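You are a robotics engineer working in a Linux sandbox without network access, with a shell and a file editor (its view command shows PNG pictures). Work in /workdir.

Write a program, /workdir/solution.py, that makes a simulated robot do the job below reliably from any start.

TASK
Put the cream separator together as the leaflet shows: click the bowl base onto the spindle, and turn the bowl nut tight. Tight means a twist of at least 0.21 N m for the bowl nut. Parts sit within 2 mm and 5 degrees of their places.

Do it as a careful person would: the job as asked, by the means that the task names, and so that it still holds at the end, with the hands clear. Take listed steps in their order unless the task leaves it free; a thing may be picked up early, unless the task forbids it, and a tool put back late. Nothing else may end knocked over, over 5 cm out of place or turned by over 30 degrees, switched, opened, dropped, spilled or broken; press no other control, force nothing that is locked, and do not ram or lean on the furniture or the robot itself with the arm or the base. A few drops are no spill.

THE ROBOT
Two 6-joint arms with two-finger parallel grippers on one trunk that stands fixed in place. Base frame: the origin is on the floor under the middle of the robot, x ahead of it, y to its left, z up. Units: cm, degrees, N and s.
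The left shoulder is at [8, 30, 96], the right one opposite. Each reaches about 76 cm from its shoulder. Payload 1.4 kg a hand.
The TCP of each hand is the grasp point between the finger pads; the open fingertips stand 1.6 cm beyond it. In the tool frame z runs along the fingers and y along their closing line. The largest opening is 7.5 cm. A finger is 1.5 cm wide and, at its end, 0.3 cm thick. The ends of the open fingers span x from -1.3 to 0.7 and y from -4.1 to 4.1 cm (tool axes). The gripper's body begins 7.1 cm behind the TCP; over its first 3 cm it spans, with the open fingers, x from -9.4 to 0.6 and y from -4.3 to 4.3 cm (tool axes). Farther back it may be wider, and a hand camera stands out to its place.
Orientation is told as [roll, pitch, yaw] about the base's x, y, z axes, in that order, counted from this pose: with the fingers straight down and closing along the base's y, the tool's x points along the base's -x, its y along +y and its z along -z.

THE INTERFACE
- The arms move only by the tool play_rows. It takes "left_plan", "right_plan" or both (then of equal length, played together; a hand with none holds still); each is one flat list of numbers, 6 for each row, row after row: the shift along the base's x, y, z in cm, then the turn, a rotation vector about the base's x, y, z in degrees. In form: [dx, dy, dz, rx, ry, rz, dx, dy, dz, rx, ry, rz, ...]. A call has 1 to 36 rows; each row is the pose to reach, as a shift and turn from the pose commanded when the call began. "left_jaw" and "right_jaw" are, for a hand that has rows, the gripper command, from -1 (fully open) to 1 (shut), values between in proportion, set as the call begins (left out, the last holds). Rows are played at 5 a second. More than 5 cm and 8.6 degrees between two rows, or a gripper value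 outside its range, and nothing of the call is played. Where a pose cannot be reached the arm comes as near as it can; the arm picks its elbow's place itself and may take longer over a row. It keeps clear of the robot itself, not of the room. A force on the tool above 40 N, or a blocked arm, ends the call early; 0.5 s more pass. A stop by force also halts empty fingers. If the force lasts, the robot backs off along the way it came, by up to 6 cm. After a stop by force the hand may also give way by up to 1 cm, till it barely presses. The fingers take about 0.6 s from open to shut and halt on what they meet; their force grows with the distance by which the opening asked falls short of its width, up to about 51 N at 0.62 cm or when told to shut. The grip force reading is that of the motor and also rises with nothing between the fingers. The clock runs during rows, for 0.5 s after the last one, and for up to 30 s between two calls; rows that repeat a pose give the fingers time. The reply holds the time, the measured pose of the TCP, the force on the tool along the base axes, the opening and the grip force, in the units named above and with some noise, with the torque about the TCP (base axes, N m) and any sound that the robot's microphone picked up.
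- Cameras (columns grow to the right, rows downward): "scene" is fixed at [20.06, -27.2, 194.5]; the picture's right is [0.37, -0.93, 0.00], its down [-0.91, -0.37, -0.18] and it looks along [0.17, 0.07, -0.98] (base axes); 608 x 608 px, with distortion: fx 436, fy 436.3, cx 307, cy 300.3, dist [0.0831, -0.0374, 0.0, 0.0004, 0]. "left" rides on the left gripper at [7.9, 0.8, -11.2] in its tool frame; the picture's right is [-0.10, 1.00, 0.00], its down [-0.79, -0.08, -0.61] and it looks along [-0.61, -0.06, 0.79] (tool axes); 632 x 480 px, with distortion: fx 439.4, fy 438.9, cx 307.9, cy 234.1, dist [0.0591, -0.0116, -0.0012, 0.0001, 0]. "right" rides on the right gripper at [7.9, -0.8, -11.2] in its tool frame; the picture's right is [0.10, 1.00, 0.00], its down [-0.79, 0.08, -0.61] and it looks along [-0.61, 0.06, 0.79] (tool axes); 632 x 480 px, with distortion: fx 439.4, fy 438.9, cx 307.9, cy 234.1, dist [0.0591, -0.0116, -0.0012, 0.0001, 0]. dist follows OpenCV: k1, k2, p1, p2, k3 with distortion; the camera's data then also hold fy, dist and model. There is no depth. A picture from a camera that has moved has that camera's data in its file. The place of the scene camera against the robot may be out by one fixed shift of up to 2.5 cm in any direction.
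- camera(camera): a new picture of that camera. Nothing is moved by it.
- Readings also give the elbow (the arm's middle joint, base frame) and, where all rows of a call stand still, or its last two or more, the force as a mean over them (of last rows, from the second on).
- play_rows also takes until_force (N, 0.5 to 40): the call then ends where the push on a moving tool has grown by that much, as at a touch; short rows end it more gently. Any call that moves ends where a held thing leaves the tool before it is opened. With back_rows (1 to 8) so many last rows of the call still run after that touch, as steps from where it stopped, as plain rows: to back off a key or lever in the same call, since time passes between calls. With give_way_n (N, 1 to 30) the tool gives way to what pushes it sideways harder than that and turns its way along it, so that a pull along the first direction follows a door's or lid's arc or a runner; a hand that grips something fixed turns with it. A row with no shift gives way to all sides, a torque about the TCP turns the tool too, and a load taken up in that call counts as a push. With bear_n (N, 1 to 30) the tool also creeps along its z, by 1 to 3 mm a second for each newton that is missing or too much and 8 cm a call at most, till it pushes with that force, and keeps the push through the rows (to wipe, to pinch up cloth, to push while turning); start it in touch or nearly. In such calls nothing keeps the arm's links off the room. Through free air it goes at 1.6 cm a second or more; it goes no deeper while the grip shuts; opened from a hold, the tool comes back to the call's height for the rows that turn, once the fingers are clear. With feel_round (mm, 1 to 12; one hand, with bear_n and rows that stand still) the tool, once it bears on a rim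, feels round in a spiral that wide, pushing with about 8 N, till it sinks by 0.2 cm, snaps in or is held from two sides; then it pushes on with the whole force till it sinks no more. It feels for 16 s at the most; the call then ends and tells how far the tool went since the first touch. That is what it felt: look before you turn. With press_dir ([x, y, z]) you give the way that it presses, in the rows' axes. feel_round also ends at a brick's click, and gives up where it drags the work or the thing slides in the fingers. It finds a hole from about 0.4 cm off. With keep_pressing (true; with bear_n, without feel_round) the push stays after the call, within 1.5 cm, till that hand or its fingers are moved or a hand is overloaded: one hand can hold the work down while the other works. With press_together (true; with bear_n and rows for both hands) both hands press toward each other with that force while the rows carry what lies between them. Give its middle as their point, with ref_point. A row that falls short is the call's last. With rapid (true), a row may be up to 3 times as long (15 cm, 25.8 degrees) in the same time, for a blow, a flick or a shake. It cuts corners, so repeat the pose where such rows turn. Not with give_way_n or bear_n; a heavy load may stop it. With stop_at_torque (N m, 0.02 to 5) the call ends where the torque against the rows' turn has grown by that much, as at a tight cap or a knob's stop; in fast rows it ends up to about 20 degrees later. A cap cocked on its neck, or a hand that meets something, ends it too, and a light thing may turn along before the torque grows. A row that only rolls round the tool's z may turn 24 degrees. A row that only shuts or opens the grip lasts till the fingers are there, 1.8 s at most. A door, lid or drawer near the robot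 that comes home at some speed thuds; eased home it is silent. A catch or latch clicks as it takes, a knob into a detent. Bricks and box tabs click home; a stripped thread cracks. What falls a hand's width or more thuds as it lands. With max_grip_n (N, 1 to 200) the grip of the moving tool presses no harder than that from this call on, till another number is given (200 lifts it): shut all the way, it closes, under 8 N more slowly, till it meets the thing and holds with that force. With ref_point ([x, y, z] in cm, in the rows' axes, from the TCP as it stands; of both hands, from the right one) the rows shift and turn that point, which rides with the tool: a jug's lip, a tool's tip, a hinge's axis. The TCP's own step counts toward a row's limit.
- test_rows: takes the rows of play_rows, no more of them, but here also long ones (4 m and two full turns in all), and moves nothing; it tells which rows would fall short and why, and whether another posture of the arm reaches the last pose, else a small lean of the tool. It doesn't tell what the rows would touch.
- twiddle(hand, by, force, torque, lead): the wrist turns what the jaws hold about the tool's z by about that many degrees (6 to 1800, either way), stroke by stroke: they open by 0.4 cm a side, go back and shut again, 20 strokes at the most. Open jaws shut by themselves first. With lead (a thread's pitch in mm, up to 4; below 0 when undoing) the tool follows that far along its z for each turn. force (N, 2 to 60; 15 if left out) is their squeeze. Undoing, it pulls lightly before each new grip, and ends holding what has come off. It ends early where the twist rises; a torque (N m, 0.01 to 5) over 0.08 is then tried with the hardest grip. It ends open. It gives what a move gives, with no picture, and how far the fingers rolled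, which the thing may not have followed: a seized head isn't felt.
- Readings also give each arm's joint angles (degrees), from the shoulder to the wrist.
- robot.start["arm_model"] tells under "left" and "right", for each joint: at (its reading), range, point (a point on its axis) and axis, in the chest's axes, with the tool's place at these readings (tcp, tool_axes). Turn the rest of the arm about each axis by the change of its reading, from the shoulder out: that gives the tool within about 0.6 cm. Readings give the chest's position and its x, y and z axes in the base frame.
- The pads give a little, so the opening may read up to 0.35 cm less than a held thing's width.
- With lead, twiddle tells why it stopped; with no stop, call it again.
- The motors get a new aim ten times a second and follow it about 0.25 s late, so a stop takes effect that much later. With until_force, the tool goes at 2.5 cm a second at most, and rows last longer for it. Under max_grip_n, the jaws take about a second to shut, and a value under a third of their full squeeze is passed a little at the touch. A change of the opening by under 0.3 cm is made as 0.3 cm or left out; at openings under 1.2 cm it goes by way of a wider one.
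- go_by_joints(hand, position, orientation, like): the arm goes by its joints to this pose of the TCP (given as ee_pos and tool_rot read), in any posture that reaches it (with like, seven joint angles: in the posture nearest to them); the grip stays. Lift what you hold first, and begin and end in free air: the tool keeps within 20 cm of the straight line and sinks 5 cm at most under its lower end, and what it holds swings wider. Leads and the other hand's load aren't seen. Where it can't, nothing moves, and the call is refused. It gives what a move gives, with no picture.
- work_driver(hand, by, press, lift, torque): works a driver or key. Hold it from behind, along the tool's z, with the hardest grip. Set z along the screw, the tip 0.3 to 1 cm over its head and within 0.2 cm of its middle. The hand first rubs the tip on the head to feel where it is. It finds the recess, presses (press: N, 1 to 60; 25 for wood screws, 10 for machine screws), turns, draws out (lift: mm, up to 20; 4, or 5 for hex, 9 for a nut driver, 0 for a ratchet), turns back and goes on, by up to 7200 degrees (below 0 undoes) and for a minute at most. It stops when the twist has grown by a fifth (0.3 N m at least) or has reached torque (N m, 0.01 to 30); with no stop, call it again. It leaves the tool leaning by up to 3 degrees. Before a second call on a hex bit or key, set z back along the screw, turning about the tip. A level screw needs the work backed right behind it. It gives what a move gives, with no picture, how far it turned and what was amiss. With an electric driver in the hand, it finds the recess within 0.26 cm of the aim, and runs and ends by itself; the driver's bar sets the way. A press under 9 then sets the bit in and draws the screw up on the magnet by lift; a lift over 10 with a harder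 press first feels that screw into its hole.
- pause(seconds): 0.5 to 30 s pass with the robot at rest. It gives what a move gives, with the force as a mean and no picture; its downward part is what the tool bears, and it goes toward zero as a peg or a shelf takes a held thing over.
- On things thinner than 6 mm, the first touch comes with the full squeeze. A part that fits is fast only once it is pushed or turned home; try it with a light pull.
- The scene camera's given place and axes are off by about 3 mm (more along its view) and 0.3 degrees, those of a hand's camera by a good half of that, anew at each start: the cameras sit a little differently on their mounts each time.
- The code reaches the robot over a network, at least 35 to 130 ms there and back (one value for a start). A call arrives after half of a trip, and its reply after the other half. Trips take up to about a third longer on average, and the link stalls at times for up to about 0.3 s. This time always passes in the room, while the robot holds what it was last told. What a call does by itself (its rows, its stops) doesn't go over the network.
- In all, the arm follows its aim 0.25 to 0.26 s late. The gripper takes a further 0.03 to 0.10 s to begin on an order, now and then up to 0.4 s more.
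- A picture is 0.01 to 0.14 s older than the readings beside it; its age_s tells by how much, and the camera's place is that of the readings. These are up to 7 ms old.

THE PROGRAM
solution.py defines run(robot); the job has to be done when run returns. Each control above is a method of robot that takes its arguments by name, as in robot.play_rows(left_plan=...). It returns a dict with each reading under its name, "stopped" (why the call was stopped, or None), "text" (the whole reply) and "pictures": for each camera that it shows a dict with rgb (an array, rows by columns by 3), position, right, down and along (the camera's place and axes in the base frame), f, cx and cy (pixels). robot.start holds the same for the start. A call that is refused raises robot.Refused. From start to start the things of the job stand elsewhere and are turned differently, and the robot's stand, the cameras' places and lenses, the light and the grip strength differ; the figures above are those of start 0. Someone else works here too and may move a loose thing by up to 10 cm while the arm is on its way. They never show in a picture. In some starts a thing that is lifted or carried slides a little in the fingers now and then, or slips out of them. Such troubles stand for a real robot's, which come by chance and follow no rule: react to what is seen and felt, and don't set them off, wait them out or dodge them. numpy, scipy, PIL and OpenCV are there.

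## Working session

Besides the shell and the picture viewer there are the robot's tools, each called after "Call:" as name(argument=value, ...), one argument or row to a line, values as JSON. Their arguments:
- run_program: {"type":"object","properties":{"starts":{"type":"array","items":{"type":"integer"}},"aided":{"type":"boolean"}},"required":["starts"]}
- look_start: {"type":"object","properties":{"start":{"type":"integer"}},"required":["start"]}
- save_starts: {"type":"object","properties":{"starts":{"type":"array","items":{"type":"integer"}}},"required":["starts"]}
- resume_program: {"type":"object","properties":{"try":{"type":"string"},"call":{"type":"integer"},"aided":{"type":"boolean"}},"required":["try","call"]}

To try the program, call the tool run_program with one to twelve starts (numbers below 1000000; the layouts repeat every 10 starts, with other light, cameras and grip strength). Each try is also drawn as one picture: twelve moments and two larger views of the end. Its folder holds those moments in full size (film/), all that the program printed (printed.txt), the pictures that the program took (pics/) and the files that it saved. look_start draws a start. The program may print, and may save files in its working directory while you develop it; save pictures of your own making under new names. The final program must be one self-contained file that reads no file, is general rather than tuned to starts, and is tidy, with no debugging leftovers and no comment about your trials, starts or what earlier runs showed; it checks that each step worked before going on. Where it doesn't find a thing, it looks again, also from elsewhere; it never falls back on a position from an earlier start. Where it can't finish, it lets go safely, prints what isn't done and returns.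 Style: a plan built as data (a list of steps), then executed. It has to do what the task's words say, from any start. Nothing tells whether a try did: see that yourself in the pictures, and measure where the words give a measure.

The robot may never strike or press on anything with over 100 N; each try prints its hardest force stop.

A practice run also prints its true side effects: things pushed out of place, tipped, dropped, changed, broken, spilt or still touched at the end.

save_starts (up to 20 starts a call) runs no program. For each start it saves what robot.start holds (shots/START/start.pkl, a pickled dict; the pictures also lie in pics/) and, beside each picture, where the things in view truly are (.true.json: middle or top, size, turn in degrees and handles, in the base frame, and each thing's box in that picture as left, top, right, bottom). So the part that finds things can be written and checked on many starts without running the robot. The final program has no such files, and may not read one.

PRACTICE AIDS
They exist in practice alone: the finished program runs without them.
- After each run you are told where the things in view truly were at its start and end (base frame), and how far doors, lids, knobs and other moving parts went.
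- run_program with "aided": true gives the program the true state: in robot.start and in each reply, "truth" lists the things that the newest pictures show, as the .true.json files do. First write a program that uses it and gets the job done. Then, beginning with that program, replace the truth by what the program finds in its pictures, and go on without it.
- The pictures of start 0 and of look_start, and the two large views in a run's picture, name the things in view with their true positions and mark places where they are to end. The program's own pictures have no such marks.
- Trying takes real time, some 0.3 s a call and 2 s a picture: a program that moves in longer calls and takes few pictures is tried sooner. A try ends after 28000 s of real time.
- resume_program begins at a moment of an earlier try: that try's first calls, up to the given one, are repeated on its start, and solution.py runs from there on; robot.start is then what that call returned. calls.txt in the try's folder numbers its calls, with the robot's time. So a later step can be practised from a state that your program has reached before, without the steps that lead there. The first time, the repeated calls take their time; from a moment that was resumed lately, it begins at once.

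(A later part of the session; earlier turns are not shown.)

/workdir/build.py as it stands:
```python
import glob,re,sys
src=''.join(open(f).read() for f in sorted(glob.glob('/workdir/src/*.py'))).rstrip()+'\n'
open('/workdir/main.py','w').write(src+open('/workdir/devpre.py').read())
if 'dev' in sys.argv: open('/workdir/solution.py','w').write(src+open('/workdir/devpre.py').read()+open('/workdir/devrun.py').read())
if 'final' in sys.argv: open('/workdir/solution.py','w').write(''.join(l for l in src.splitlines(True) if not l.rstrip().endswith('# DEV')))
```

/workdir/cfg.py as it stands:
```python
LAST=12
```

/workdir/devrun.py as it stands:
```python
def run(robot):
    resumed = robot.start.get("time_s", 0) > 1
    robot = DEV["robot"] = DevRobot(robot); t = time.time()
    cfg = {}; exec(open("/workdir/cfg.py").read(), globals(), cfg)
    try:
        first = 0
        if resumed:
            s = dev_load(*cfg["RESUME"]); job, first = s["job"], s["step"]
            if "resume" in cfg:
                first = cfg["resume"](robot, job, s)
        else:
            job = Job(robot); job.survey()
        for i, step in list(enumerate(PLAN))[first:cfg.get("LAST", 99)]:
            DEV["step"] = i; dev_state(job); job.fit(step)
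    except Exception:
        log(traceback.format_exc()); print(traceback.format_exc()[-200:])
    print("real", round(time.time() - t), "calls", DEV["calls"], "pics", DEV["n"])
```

View /workdir/v/t.jpg

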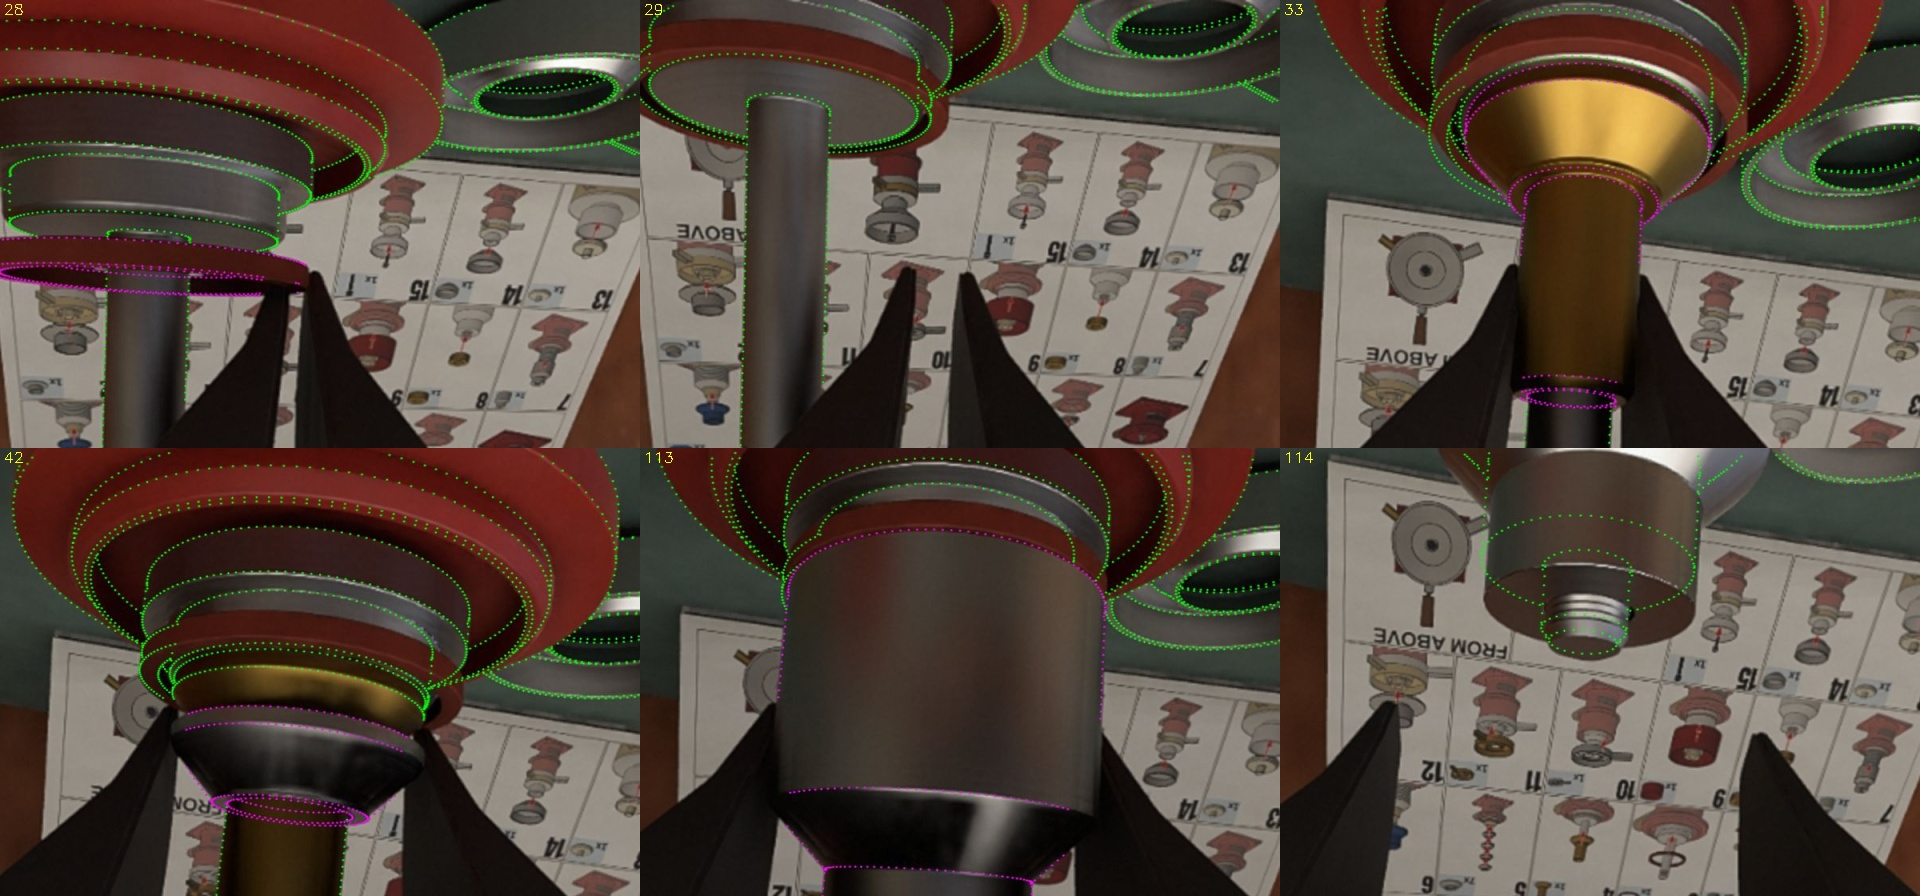

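```bash
cd /workdir && wc -l src/*.py devpre.py devrun.py build.py cfg.py && cat src/a_geometry.py src/b_shapes.py
```

```text
   98 src/a_geometry.py
  190 src/b_shapes.py
  340 src/c_picture.py
  385 src/d_arm.py
  187 src/e_world.py
  209 src/f_plan.py
  224 src/g_job.py
   62 devpre.py
   17 devrun.py
    5 build.py
    1 cfg.py
 1718 total
"""Puts the cream separator together.

The parts are found in the scene picture and measured in the hands' pictures by their outlines.
The same pictures teach a filter how far each arm's readings are off. Units: cm, degrees, N.
"""
import itertools
import math
from dataclasses import dataclass

import cv2
import numpy as np
from scipy.spatial.transform import Rotation

TABLE = 74.0
UP = np.array([0.0, 0.0, 1.0])
FINGERS_DOWN = np.diag([-1.0, 1.0, -1.0])
HANDS = ("right", "left")


class Trouble(Exception):
    """A step that did not work."""


# ---------------------------------------------------------------- geometry

def spin(vector):
    """The rotation matrices of rotation vectors in degrees."""
    x, y, z = np.moveaxis(np.radians(np.asarray(vector, float)), -1, 0)
    angle = np.sqrt(x * x + y * y + z * z)[..., None, None] + 1e-12
    zero = np.zeros_like(x)
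    cross = np.stack([zero, -z, y, z, zero, -x, -y, x, zero], -1).reshape(x.shape + (3, 3)) / angle
    return np.eye(3) + np.sin(angle) * cross + (1 - np.cos(angle)) * (cross @ cross)


def frame(axes, place):
    """Poses as 4 x 4 matrices."""
    axes, place = np.asarray(axes, float), np.asarray(place, float)
    pose = np.zeros(np.broadcast_shapes(axes.shape[:-2], place.shape[:-1]) + (4, 4))
    pose[..., :3, :3], pose[..., :3, 3], pose[..., 3, 3] = axes, place, 1
    return pose


def upright(place, yaw=0.0):
    return frame(spin(UP * yaw), place)


def pitched(place, yaw, pitch):
    """A tool pose whose fingers lean forward from straight down and close along a level line."""
    return frame(spin(UP * yaw) @ spin([0, -pitch, 0]) @ FINGERS_DOWN, place)


def raised(pose, height):
    return frame(pose[..., :3, :3], pose[..., :3, 3] + np.multiply.outer(height, UP))


def nudged(pose, step):
    """The pose after a shift and a turn about its own origin, both in base axes."""
    return frame(spin(step[..., 3:]) @ pose[..., :3, :3], pose[..., :3, 3] + step[..., :3])


def step_between(start, end):
    turn = end[..., :3, :3] @ np.swapaxes(start[..., :3, :3], -1, -2)
    shift = end[..., :3, 3] - start[..., :3, 3]
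    vector = Rotation.from_matrix(turn.reshape(-1, 3, 3)).as_rotvec(degrees=True)
    return np.concatenate([shift, vector.reshape(shift.shape)], -1)


def carry(pose, points):
    """Points of the pose's frame in the frame outside it."""
    return points @ np.swapaxes(pose[..., :3, :3], -1, -2) + (
        pose[:3, 3] if pose.ndim == 2 else pose[..., None, :3, 3])


def within(pose, points):
    return (points - pose[:3, 3]) @ pose[:3, :3]


def squared_up(axes):
    u, _, v = np.linalg.svd(np.array(axes, float).T)
    return u @ v


def wrap(angle):
    return (angle + 180) % 360 - 180


def bearing(vector):
    return math.degrees(math.atan2(vector[1], vector[0]))


def tilt_of(pose):
    return math.degrees(math.acos(np.clip(pose[2, 2], -1, 1)))


def length(vector):
    return np.linalg.norm(vector, axis=-1)


# ---------------------------------------------------------------- the parts' shapes

@dataclass
class Block:
    """A box on a turned body, by its extents in the body's frame. Only a sharp one's edges are looked for."""
    x: tuple
    y: tuple
    z: tuple
    colour: str
    sharp: bool = True

    def __post_init__(self):
        self.low, self.high = np.array([self.x, self.y, self.z], float).T

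    def corners(self, height):
        return np.array([[self.x[i], self.y[j], height] for i, j in ((0, 0), (1, 0), (1, 1), (0, 1))])

    def edges(self):
        """The ends of each edge and the direction that it is seen from."""
        foot, top = map(self.corners, self.z)
        for i in range(4 if self.sharp else 0):
            yield top[i - 1], top[i], UP
            side = np.cross(foot[i] - foot[i - 1], UP)
            yield foot[i - 1], foot[i], side / length(side)

    def clearance(self, points):
        beyond = np.maximum(self.low - points, points - self.high)
        return length(np.maximum(beyond, 0)) + np.minimum(beyond.max(-1), 0)

    def hides(self, points, eye):
        way = eye - points + 1e-9
        ends = np.array([(self.low - points) / way, (self.high - points) / way])
        return np.maximum(ends.min(0).max(-1), 1e-4) < np.minimum(ends.max(0).min(-1), 1)


class Shape:
    """A turned body. Its section is a list of corners (radius, height), counter-clockwise."""

    def __init__(self, colour, section, blocks=()):
        self.colour, self.blocks = colour, blocks
        self.corners = np.array(section, float).reshape(-1, 2)
        self.sides = np.roll(self.corners, -1, 0) - self.corners
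        self.normals = self.sides[:, ::-1] * [1, -1] / length(self.sides)[:, None]
        self.radius, self.height = self.corners.max(0, initial=0)
        self.height = max([self.height] + [block.z[1] for block in blocks])
        self.span = max([self.radius] + [length(block.corners(0)).max() for block in blocks])

    def hides(self, points, eye):
        """Which points the body hides from the eye; all in its own frame."""
        hidden = np.zeros(len(points), bool)
        middle, way = UP * self.height / 2, eye - points
        share = np.clip(((middle - points) * way).sum(1) / (way * way).sum(1), 0, 1)
        near = length(points + share[:, None] * way - middle) < math.hypot(self.span, self.height / 2)
        if near.any():
            hidden[near] = self._crosses(points[near], way[near])
            for block in self.blocks:
                hidden[near] |= block.hides(points[near], eye)
        return hidden

    def _crosses(self, points, way):
        (r, z), (dr, dz) = self.corners.T, self.sides.T
        flat = np.abs(dz) < 1e-3
        slope = dr / np.where(flat, 1, dz)
        pp, pw, ww = ((a[:, :2] * b[:, :2]).sum(1)[:, None] for a, b in ((points, points), (points, way), (way, way)))
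        height, climb = points[:, 2:], way[:, 2:] + 1e-9
        r0, r1 = r + slope * (height - z), slope * climb
        a, b, c = ww - r1 * r1 + 1e-9, pw - r0 * r1, pp - r0 * r0
        root = np.sqrt(np.maximum(b * b - a * c, 0))
        hit = np.zeros(a.shape, bool)
        for t in ((-b - root) / a, (-b + root) / a):
            rise = height + t * climb - z
            hit |= ~flat & (root > 0) & (t > 1e-4) & (t < 1) & (rise * (rise - dz) < 0)
        t = (z - height) / climb
        out = np.sqrt(np.maximum(pp + 2 * t * pw + t * t * ww, 0)) - r
        return (hit | flat & (t > 1e-4) & (t < 1) & (out * (out - dr) < 0)).any(1)

    def outline(self, eye, gap, section=True, blocks=True):
        """Points a gap apart on the edges that the eye sees: place, tangent and the way out of the body."""
        rows = [np.zeros((0, 3, 3))]
        reach, toward = math.hypot(*eye[:2]) + 1e-6, math.atan2(eye[1], eye[0])
        for i, ((r, z), side, normal) in enumerate(zip(self.corners, self.sides, self.normals) if section else ()):
            if r > 0:
                angles = toward + np.linspace(0, 2 * math.pi, int(np.clip(2 * math.pi * r / gap, 10, 160)), False)
                out = normal + self.normals[i - 1]
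                round_about = turned([1, 0], angles + math.pi / 2)
                rows.append(np.stack([turned([r, z], angles), round_about, turned(out / length(out), angles)], 1))
            count = int(length(side) / gap)
            grazing = (r - normal[1] * (eye[2] - z) / max(normal[0], 1e-6)) / reach
            if normal[0] > 0.1 and abs(grazing) < 0.98 and count:
                places = [r, z] + np.outer((np.arange(count) + 0.5) / count, side)
                for angle in toward + np.array([1, -1]) * math.acos(grazing):
                    angles = np.full(count, angle)
                    rows.append(np.stack([turned(v, angles) for v in (places, side / length(side), normal)], 1))
        for block in self.blocks if blocks else ():
            for start, end, out in block.edges():
                count = int(length(end - start) / gap)
                places = start + np.outer((np.arange(count) + 0.5) / max(count, 1), end - start)
                rows.append(np.stack(np.broadcast_arrays(places, (end - start) / length(end - start), out), 1))
        rows = np.concatenate(rows)
        return rows[~self.hides(rows[:, 0] + 0.04 * rows[:, 2], eye)]

    def surface(self, gap):
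        """Points a gap apart all over the turned body, and their normals."""
        rows = [np.zeros((0, 2, 3))]
        for corner, side, normal in zip(self.corners, self.sides, self.normals):
            rings = math.ceil(length(side) / gap)
            for ring in range(rings):
                place = corner + side * (ring + 0.5) / rings
                count = round(2 * math.pi * place[0] * length(side) / rings / gap ** 2)
                angles = 2.4 * len(rows) + np.linspace(0, 2 * math.pi, count, False)
                rows.append(np.stack([turned(place, angles), turned(normal, angles)], 1))
        return np.concatenate(rows)

    def hull(self):
        """Points that stand for the body where it must keep clear of others."""
        angles = np.linspace(0, 2 * math.pi, 16, False)
        tips = [block.corners(z) * [share, 1, 1] for block in self.blocks for z in block.z for share in (1, .8)]
        return np.concatenate([turned(corner, angles) for corner in self.corners] + tips)

    def clearance(self, points):
        """How far points of its own frame are from the body; below 0 inside it."""
        gaps = np.full(points.shape[:-1], np.inf)
        if len(self.corners):
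            offsets = np.stack([length(points[..., :2]), points[..., 2]], -1)[..., None, :] - self.corners
            share = np.clip((offsets * self.sides).sum(-1) / (self.sides ** 2).sum(-1), 0, 1)
            gaps = length(offsets - share[..., None] * self.sides).min(-1)
            level = offsets[..., 1] / (self.sides[:, 1] + 1e-9)
            crossings = ((level >= 0) & (level < 1) & (offsets[..., 0] < level * self.sides[:, 0])).sum(-1)
            gaps = np.where(crossings % 2, -gaps, gaps)
        for block in self.blocks:
            gaps = np.minimum(gaps, block.clearance(points))
        return gaps


def turned(section_points, angles):
    """Points or directions (radius, height) of a section, turned about the axis by angles in radians."""
    r, z = np.moveaxis(np.asarray(section_points, float), -1, 0)
    return np.stack(np.broadcast_arrays(r * np.cos(angles), r * np.sin(angles), z), -1)


def channel(end, half, height, colour):
    """A spout's channel: two walls and a floor."""
    walls = [Block((5.3, end), sides, (.47, height), colour) for sides in ((-half, .22 - half), (half - .22, half))]
    return walls + [Block((5.3, end), (-half, half), (.48, .7), colour, False)]


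SHAPES = {
    "drive unit": Shape("red", [(0, .78), (4.37, .78), (4.37, 7.02), (5.59, 7.02), (5.59, 7.8), (4.57, 7.8),
                                (4.57, 8.16), (4.3, 8.45), (4.2, 8.45), (4.2, 7.8), (.98, 7.8), (.98, 8.15),
                                (.47, 8.15), (.47, 9.3), (.3, 9.53), (0, 9.53)],
                        [Block((-5.37, 5.37), (-6.14, 6.14), (0, .76), "red"),
                         Block((4.4, 8.8), (-.8, .8), (1, 6.5), "steel", False),
                         Block((8.8, 14), (-1, 1), (1, 3), "wood", False)]),
    "bowl base": Shape("steel", [(0, 0), (3.18, 0), (3.18, .74), (2.55, .74), (2.55, 1.65), (.8, 1.65), (.8, 9.5),
                                 (.64, 9.72), (0, 9.72)]),
    "bowl seal": Shape("red", [(2.75, 0), (3.14, 0), (3.14, .39), (2.75, .39)]),
    "milk distributor": Shape("brass", [(.85, 0), (2.48, 0), (2.48, .3), (1.5, 1.39), (1.18, 1.39), (1.18, 5.2),
                                        (1.02, 5.4), (.85, 5.4)]),
    "cone disc": Shape("steel", [(2.3, 0), (2.48, 0), (2.48, .3), (1.55, 1.33), (1.25, 1.33), (1.25, 1.1)]),
    "top disc": Shape("blue", [(2.3, 0), (2.48, 0), (2.48, .3), (1.54, 1.25), (1.54, 3), (1.24, 3), (1.24, 1.1)]),
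    "bowl hood": Shape("steel", [(2.77, 0), (3.13, 0), (3.13, 4.18), (1.99, 5.31), (1.99, 7.2), (.85, 7.2),
                                 (.85, 6.8), (1.66, 6.8), (1.66, 5.2), (2.77, 3.9)]),
    "bowl nut": Shape("brass", [(.83, 0), (1.59, 0), (1.59, 1.24), (.83, 1.24)]),
    "bowl guard": Shape("red", [(4.68, 0), (5.04, 0), (5.04, 5.4), (4.68, 5.4)]),
    "skim spout": Shape("steel", [(4.2, 0), (4.55, 0), (4.55, .47), (5.47, .47), (5.47, 2.43), (5.19, 2.43),
                                  (5.19, .8), (3.83, .8), (2.6, 1.83), (2.48, 1.83), (3.5, .47), (4.2, .47)],
                        channel(10.9, 1.15, 1.68, "steel")),
    "cream spout": Shape("brass", [(4.75, 0), (5.05, 0), (5.05, .47), (5.47, .47), (5.47, 2.41), (5.2, 2.41),
                                   (5.2, .82), (2.55, .82), (2.55, 1.82), (2.16, 1.82), (2.16, .55), (4.75, .55)],
                         channel(9.6, .72, 1.75, "brass")),
    "float chamber": Shape("steel", [(0, 0), (5.03, 0), (5.03, .47), (5.5, .47), (5.5, .72), (2.58, 1.39),
                                     (2.58, 1.65), (3.15, 1.65), (3.15, 4.5), (2.9, 4.5), (2.9, 1.95), (0, 1.95)]),
    "milk float": Shape("white", [(0, 0), (2.59, 0), (2.59, .7), (.7, .92), (.7, 2.04), (0, 2.04)]),
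    "milk tank": Shape("steel", [(0, 0), (2.75, 0), (2.75, .59), (3.6, .59), (6.9, 3.45), (6.9, 6.54), (6.48, 6.54),
                                 (6.48, 3.5), (3.4, .94), (1.06, .94), (1.06, 2.52), (.69, 2.52), (.69, .94),
                                 (0, .94)]),
    "tank stopper": Shape("black", [(0, 0), (.58, 0), (.58, 6.53), (1.11, 6.53), (1.11, 7.7), (.9, 7.89), (0, 7.89)]),
    "holder": Shape("wood", [(0, 0), (2.39, 0), (2.39, .67), (1.39, .67), (1.39, 2.93), (.7, 2.93), (.7, .67),
                             (0, .67)]),
    "peg": Shape("wood", [(0, .8), (1.47, .8), (1.47, 2.85), (1.17, 2.85), (1.17, 3.3), (0, 3.3)],
                 [Block((-4.2, 4.2), (-4.2, 4.2), (0, .8), "wood", False)]),
    "seal stand": Shape("wood", [], [Block((-2.96, 2.96), (-3.76, 3.76), (0, .77), "wood"),
                                     Block((-.68, .68), (-3.78, 3.78), (.77, 1.98), "wood")]),
}

# What a part waits on, and how high above the table its foot is then.
STANDS = {"bowl seal": ("seal stand", 2.0), "cone disc": ("peg", 2.1), "top disc": ("peg", 2.1),
          "tank stopper": ("holder", .67)}
```

```bash
cd /workdir && cat src/c_picture.py
```

```text
# ---------------------------------------------------------------- pictures

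# Each colour as log(red / green), log(blue / green) and log(brightness / the table's), then their spreads.
COLOURS = {
    "table": (-.17, -.035, -.1, .05, .05, .45),
    "steel": (.01, -.01, .3, .07, .07, .6),
    "white": (.01, -.03, .8, .05, .05, .3),
    "black": (.02, -.02, -.7, .10, .10, .3),
    "red": (.85, -.13, -.1, .26, .10, .5),
    "brass": (.25, -.85, -.1, .15, .32, .6),
    "wood": (.23, -.27, .3, .07, .08, .4),
    "blue": (-.35, .4, 0, .17, .12, .5),
}
WAYS = 8
SURE = 0.3


def slopes_of(rgb, blur):
    soft = 8 * np.sqrt(cv2.GaussianBlur(rgb.astype(np.float32), (0, 0), blur) + 6)
    return [cv2.Sobel(soft, cv2.CV_32F, dx, 1 - dx, scale=1 / 8) for dx in (1, 0)]


class Picture:
    """A picture with its lens, its camera's pose and the pixels that the robot does not cover."""

    def __init__(self, shot):
        self.rgb = shot["rgb"]
        self.size = np.array(self.rgb.shape[1::-1])
        self.focal = np.array([shot["f"], shot.get("fy", shot["f"])])
        self.centre = np.array([shot["cx"], shot["cy"]])
        self.lens = np.array(shot.get("dist", np.zeros(5)), float)
        self.pose = frame(squared_up([shot["right"], shot["down"], shot["along"]]), shot["position"])
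        self.free = np.ones(self.rgb.shape[:2], np.uint8)
        self.slopes = slopes_of(self.rgb, 0.7)
        self.layers = {}

    @property
    def eye(self):
        return self.pose[:3, 3]

    def depth(self, points):
        return (points - self.eye) @ self.pose[:3, 2]

    def scale(self, point):
        """Pixels to the centimetre at a point."""
        return self.focal[0] / max(length(point - self.eye), 5)

    def project(self, points):
        local = within(self.pose, points)
        x, y = (np.clip(local[..., i] / np.maximum(local[..., 2], 1e-3), -1.4, 1.4) for i in (0, 1))
        k1, k2, p1, p2, k3 = self.lens
        r = x * x + y * y
        grow = 1 + np.minimum(r, 1.5) * k1 + np.minimum(r, 1.5) ** 2 * (k2 + np.minimum(r, 1.5) * k3)
        return self.centre + self.focal * np.stack([x * grow + 2 * p1 * x * y + p2 * (r + 2 * x * x),
                                                    y * grow + p1 * (r + 2 * y * y) + 2 * p2 * x * y], -1)

    def at_height(self, pixels, height):
        """The points of a level plane that the pixels show."""
        matrix = np.array([[self.focal[0], 0, self.centre[0]], [0, self.focal[1], self.centre[1]], [0, 0, 1]])
        flat = cv2.undistortPoints(np.array(pixels, float).reshape(-1, 1, 2), matrix, self.lens).reshape(-1, 2)
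        rays = np.c_[flat, np.ones(len(flat))] @ self.pose[:3, :3].T
        return self.eye + rays * ((height - self.eye[2]) / np.minimum(rays[:, 2:], -1e-3))

    def cover(self, points, margin):
        """Marks what lies behind the hull of the points as unseen."""
        hull = cv2.convexHull(np.round(self.project(points)).astype(np.int32))
        cv2.fillConvexPoly(self.free, hull, 0)
        cv2.polylines(self.free, [hull], True, 0, 2 * margin)

    def shows(self, pixels):
        cell = np.round(pixels).astype(int)
        kept = np.clip(cell, 3, self.size - 4)
        return (cell == kept).all(-1) & (self.free[kept[..., 1], kept[..., 0]] > 0)

    def across(self, points, tangents):
        """Where edge points show, and the directions across the edges there."""
        pixels = self.project(points)
        along = self.project(points + 0.01 * tangents) - pixels
        return pixels, along[:, ::-1] * [1, -1] / (length(along)[:, None] + 1e-12)

    def nearest_edges(self, pixels, normals, reach):
        """How far along each normal a clear edge lies, and how clear it is."""
        steps = np.arange(-reach - 0.5, reach + 0.6, 0.5)
        line = pixels[:, None] + steps[:, None] * normals[:, None]
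        total = 0
        for aside in (-1.5, 0, 1.5):
            spots = (line + aside * (normals[:, ::-1] * [-1, 1])[:, None]).astype(np.float32)
            for slope, share in zip(self.slopes, normals.T):
                total = total + cv2.remap(slope, spots, None, cv2.INTER_LINEAR) * share[:, None, None]
        strength = np.sqrt((total ** 2).mean(2)) / 3 * self.shows(line)
        before, here, after = strength[:, :-2], strength[:, 1:-1], strength[:, 2:]
        merit = (here >= before) & (here > after) & (before > 0) & (after > 0)
        merit = merit * np.minimum(here, 6 + 0.15 * here) * np.exp(-(steps[1:-1] / reach) ** 2)
        best = np.arange(len(pixels)), merit.argmax(1)
        bend = np.minimum(before[best] - 2 * here[best] + after[best], -1e-6)
        fine = np.clip(0.25 * (before[best] - after[best]) / bend, -0.3, 0.3)
        return steps[1:-1][best[1]] + fine, here[best] * (merit[best] > 0)

    def outline(self, shape, pose, others):
        """The points of a shape's outline, in its own frame, that this picture should show."""
        local = shape.outline(within(pose, self.eye), 4 / self.scale(pose[:3, 3]))
        points, _, out = np.moveaxis(placed(local, pose), 1, 0)
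        seen = self.shows(self.project(points)) & (self.depth(points) > 4)
        seen[seen] = in_sight((points + 0.04 * out)[seen], self.eye, others)
        return local[seen]

    def pull(self, outline, reach, pivot):
        """Matches outline points to the picture's edges.

        Returns the normal equations for a shift and turn of the points about the pivot, and the
        share of them that lie on an edge.
        """
        points, slack = outline[:, 0], max(1.0, self.scale(outline[:, 0].mean(0)) / 22)
        reach *= slack
        pixels, normals = self.across(points, outline[:, 1])
        miss, strength = self.nearest_edges(pixels, normals, reach)
        rates = np.stack([((self.project(points + 0.01 * e) - pixels) * normals).sum(1) * 100 for e in np.eye(3)], 1)
        rates = np.c_[rates, np.radians(np.cross(points - pivot, rates))]
        weight = np.clip((strength - 0.8) / 3, 0, 1) / (1 + (miss / (0.3 * reach)) ** 2) ** 2
        weight *= 0.4 / (1 + weight.sum() / 60) / slack ** 2
        on_edge = (np.abs(miss) < slack) & (strength > 1.2)
        return rates.T @ (rates * weight[:, None]), rates.T @ (weight * miss), on_edge.mean()

    def measure(self, shape, guess, others, pivot, spread):
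        """Fits a shape's pose to the picture, from a guess with a covariance of shift and turn about the pivot.

        Returns the pose and the share of its outline that lies on edges.
        """
        joint = frame(np.eye(3), pivot)
        hung, firmness = np.linalg.inv(joint) @ guess, np.linalg.inv(spread)
        middle = carry(guess, UP * shape.height / 2)
        shifts, scores = self.match([(shape, guess)], 3 * math.sqrt(spread.diagonal()[:3].max()) * self.scale(middle), others)
        slid = self.pose[:3, :2] @ shifts[scores.argmax()] * self.depth(middle) / self.focal[0]
        fits = []
        for shift, reaches in ((np.zeros(3), (5, 4, 3, 2, 2)), (slid, (9, 7, 5, 4, 3, 2, 2))):
            moved, share = nudged(joint, np.append(shift, np.zeros(3))), 0
            for reach in reaches:
                outline = placed(self.outline(shape, moved @ hung, others), moved @ hung)
                if len(outline) < 12:
                    share = 0
                    break
                info, draw, share = self.pull(outline, reach, moved[:3, 3])
                moved = nudged(moved, np.linalg.solve(info + firmness, draw - firmness @ step_between(joint, moved)))
            fits.append((moved @ hung, share))
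        return max(fits, key=lambda fit: fit[1])

    def tones(self, rgb):
        """Log colour ratios and brightness, balanced by the table's green."""
        def logs(values):
            r, g, b = np.moveaxis(np.log(values.astype(np.float32) + 4), -1, 0)
            return np.stack([r - g, b - g, np.maximum(r, g) / 2 + g / 2], -1)

        sample = cv2.blur(self.rgb, (5, 5))[::4, ::4][self.free[::4, ::4] > 0]
        sample = logs(sample[sample[:, 1] > 25])
        sample = sample[sample[:, 1] < 0.12]
        green = sample[sample[:, 0] < np.percentile(sample[:, 0], 8) + 0.06]
        return logs(rgb) - (np.median(green, 0) - [*COLOURS["table"][:2], 0]).astype(np.float32)

    def layer(self, shrink):
        """Maps of a shrunken picture: edge evidence by direction, the odds of each colour, what is seen."""
        if shrink not in self.layers:
            def small(image):
                how = cv2.INTER_AREA if shrink >= 1 else cv2.INTER_CUBIC
                return np.maximum(cv2.resize(image, None, fx=1 / shrink, fy=1 / shrink, interpolation=how), 0)

            rgb = small(self.rgb.astype(np.float32))
            gx, gy = slopes_of(rgb, 0.6)
            edges = [np.tanh(np.sqrt(((gx * math.cos(a) + gy * math.sin(a)) ** 2).mean(2)) / 4)
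                     for a in np.arange(WAYS) * math.pi / WAYS]
            edges = [cv2.GaussianBlur(edges[i] - edges[i - WAYS // 2], (0, 0), 0.5) for i in range(WAYS)]
            tones = self.tones(cv2.GaussianBlur(rgb, (0, 0), 0.6))
            odds = np.array([np.exp(-0.5 * (((tones - c[:3]) / c[3:]) ** 2).sum(-1)) for c in COLOURS.values()])
            odds = np.minimum(2 * odds / (odds.sum(0) + 0.02), 1)
            seen = small(self.free.astype(np.float32)) > 0.9
            self.layers[shrink] = np.concatenate([edges, odds, [seen]]).astype(np.float32) * seen
        return self.layers[shrink]

    def match(self, members, radius, others=()):
        """Slides the look of some shapes, given with their poses, over the picture by up to a radius in pixels.

        Returns the shifts and a score of up to 1 for each.
        """
        place = members[0][1][:3, 3]
        shrink = self.shrink_at(place)
        maps = self.layer(shrink)
        span = math.ceil(radius / shrink)
        shifts = np.stack(np.meshgrid(*[np.arange(-span, span + 1)] * 2), -1).reshape(-1, 2)

        def share(pixels, planes):
            cells = np.round((pixels + 0.5) / shrink - 0.5).astype(int)
            total, seen = np.zeros((2, 2 * span + 1, 2 * span + 1), np.float32)
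            for (x, y), plane in zip(cells - span, planes):
                x0, y0 = max(x, 0), max(y, 0)
                x1, y1 = min(x + 2 * span + 1, maps.shape[2]), min(y + 2 * span + 1, maps.shape[1])
                if x0 < x1 and y0 < y1:
                    total[y0 - y:y1 - y, x0 - x:x1 - x] += maps[plane, y0:y1, x0:x1]
                    seen[y0 - y:y1 - y, x0 - x:x1 - x] += maps[-1, y0:y1, x0:x1]
            return (total / np.maximum(seen, 0.5 * len(cells) + 8)).ravel()

        edges, skin, planes, about = look_of(members, others, self.eye, 2.5 * shrink / self.scale(place))
        edge = share(self.project(edges[:, 0]), self.ways(edges))
        own = plane_of(members[0][0].colour)
        colour = share(self.project(skin), planes) - 0.5 * share(self.project(about), [own] * len(about))
        return shifts * shrink, np.sqrt(np.maximum(edge, 0) * np.maximum(colour, 0))

    def glance(self, points, planes, shrink):
        """The values of a layer's maps where the points show."""
        maps = self.layer(shrink)
        cells = np.round((self.project(points) + 0.5) / shrink - 0.5).astype(int)
        kept = np.clip(cells, 0, np.array(maps.shape[:0:-1]) - 1)
        return maps[planes, kept[..., 1], kept[..., 0]] * (cells == kept).all(-1)

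    def shrink_at(self, place):
        return 2.0 ** round(math.log2(max(self.scale(place), 4) / 8))

    def ways(self, outline):
        """The maps that hold the edges of an outline."""
        normals = self.across(outline[:, 0], outline[:, 1])[1]
        return np.round(np.arctan2(normals[:, 1], normals[:, 0]) / math.pi * WAYS).astype(int) % WAYS


def plane_of(colour):
    return WAYS + list(COLOURS).index(colour)


def placed(outline, pose):
    outline = outline @ pose[:3, :3].T
    outline[:, 0] += pose[:3, 3]
    return outline


def in_sight(points, eye, bodies):
    """Which points none of the bodies, each a shape and its pose, hides from the eye."""
    seen = np.ones(len(points), bool)
    for shape, pose in bodies:
        seen[seen] = ~shape.hides(within(pose, points[seen]), within(pose, eye))
    return seen


def look_of(members, others, eye, gap):
    """The outline of a group of shapes, points on its skin with their colours' maps, and points beside it."""
    def unhidden(points):
        return in_sight(points, eye, [*members, *others])

    edges, skin, planes = [], [], []
    for shape, pose in members:
        outline = placed(shape.outline(within(pose, eye), gap, blocks=False), pose)
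        edges.append(outline[unhidden(outline[:, 0] + 0.04 * outline[:, 2])])
        points, normals = np.moveaxis(shape.surface(max(shape.radius / 8, 0.3)) @ pose[:3, :3].T, 1, 0)
        points = points + pose[:3, 3] + 0.04 * normals
        facing = (normals * (eye - points)).sum(1) / length(eye - points)
        points = points[(facing > np.arange(len(points)) * 0.618 % 1) & unhidden(points)]
        skin.append(points)
        planes += [plane_of(shape.colour)] * len(points)
    shape, pose = members[0]
    angles = np.linspace(0, 2 * math.pi, 24, False)
    hole = shape.corners[:, 0].min() - 0.7
    rings = [(shape.radius + 0.8, 0), (shape.radius + 0.8, shape.height / 2)] + [(hole, 0)] * int(hole > 1)
    about = carry(pose, np.concatenate([turned(ring, angles) for ring in rings]))
    return np.concatenate(edges), np.concatenate(skin), planes, about[unhidden(about)]


def group_at(kind, place):
    """The shapes seen where a part waits: itself and its stand, if that is round."""
    members = [(SHAPES[kind], upright(place))]
    stand, height = STANDS.get(kind, (None, 0))
    if stand and SHAPES[stand].radius and abs(place[2] - TABLE - height) < 0.5:
        members.append((SHAPES[stand], upright(place - UP * height)))
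    return members


def search(picture, kind, height, low, high):
    """Where a kind of part may stand at a height between two corners of the table: (score, place), best first."""
    shape = SHAPES[kind]
    tile = min(length(np.append((np.array(low) + high) / 2, height) - picture.eye) / 8, 12)
    lift = UP * shape.height / 2
    corners = tile / 2 * np.array([[1, 1, 0], [1, -1, 0], [-1, 1, 0], [-1, -1, 0]])
    probes = np.array([[x, y, 0] for x, y in itertools.product(np.arange(-1, 1.01, 0.04), repeat=2)])
    found = []
    for x, y in itertools.product(*(np.arange(a + tile / 2, b + tile / 2, tile) for a, b in zip(low, high))):
        place = np.array([x, y, height])
        about = place + lift + probes * (tile / 2 + shape.radius)
        tint = picture.glance(about, plane_of(shape.colour), picture.shrink_at(place))
        if picture.depth(place) < 8 or tint.mean() * (tile + 2 * shape.radius) ** 2 < 0.35 * shape.radius ** 2:
            continue
        pixel = picture.project(place + lift)
        radius = min(np.abs(picture.project(place + lift + corners) - pixel).max(), 100)
        shifts, scores = picture.match(group_at(kind, place), radius)
        places = picture.at_height(pixel + shifts, height + lift[2]) - lift
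        scores = scores * (np.abs(places - place).max(1) < 0.55 * tile)
        while scores.max() > 0.25:
            best = scores.argmax()
            found.append((float(scores[best]), places[best]))
            scores = scores * (length(places - places[best]) > 2.5)
    kept = []
    for score, place in sorted(found, key=lambda hit: -hit[0]):
        if all(length(place - other) > 2.5 for _, other in kept):
            kept.append((score, place))
    return kept


def share_out(wanted, hits, taken):
    """Gives each wanted kind its best place that no other part takes up, the clearest cases first."""
    wanted, taken, given = list(wanted), list(taken), []

    def open_hits(kind):
        return [hit for hit in hits[kind] if hit[0] > SURE and all(
            length(hit[1][:2] - place[:2]) > 0.8 * (SHAPES[kind].radius + SHAPES[other].radius)
            for other, place in taken)]

    def lead(kind):
        scores = [hit[0] for hit in open_hits(kind)] + [SURE] * 9
        return scores[0] - scores[wanted.count(kind)]

    while wanted:
        kind = max(wanted, key=lead)
        wanted.remove(kind)
        for _, place in open_hits(kind)[:1]:
            taken.append((kind, place))
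            given.append((kind, place))
    return given


def facing(picture, shape, place):
    """The yaw at which a shape's blocks best fit the picture."""
    def fit(yaw):
        pose, total = upright(place, yaw), 0
        eye = within(pose, picture.eye)
        for block in shape.blocks:
            top = np.array([[x, y, block.z[1] + 0.05] for x in np.linspace(*block.x, 9)[1:-1]
                            for y in np.linspace(*block.y, 7)[1:-1]])
            top = carry(pose, top[~shape.hides(top, eye)])
            total += picture.glance(top, plane_of(block.colour), shrink).sum() / (len(top) + 3)
        edges = placed(shape.outline(eye, 0.4, section=False), pose)
        return total + picture.glance(edges[:, 0], picture.ways(edges), shrink).sum() / (len(edges) + 3)

    shrink = picture.shrink_at(place)
    return max(np.arange(-180.0, 180, 2), key=fit)
```

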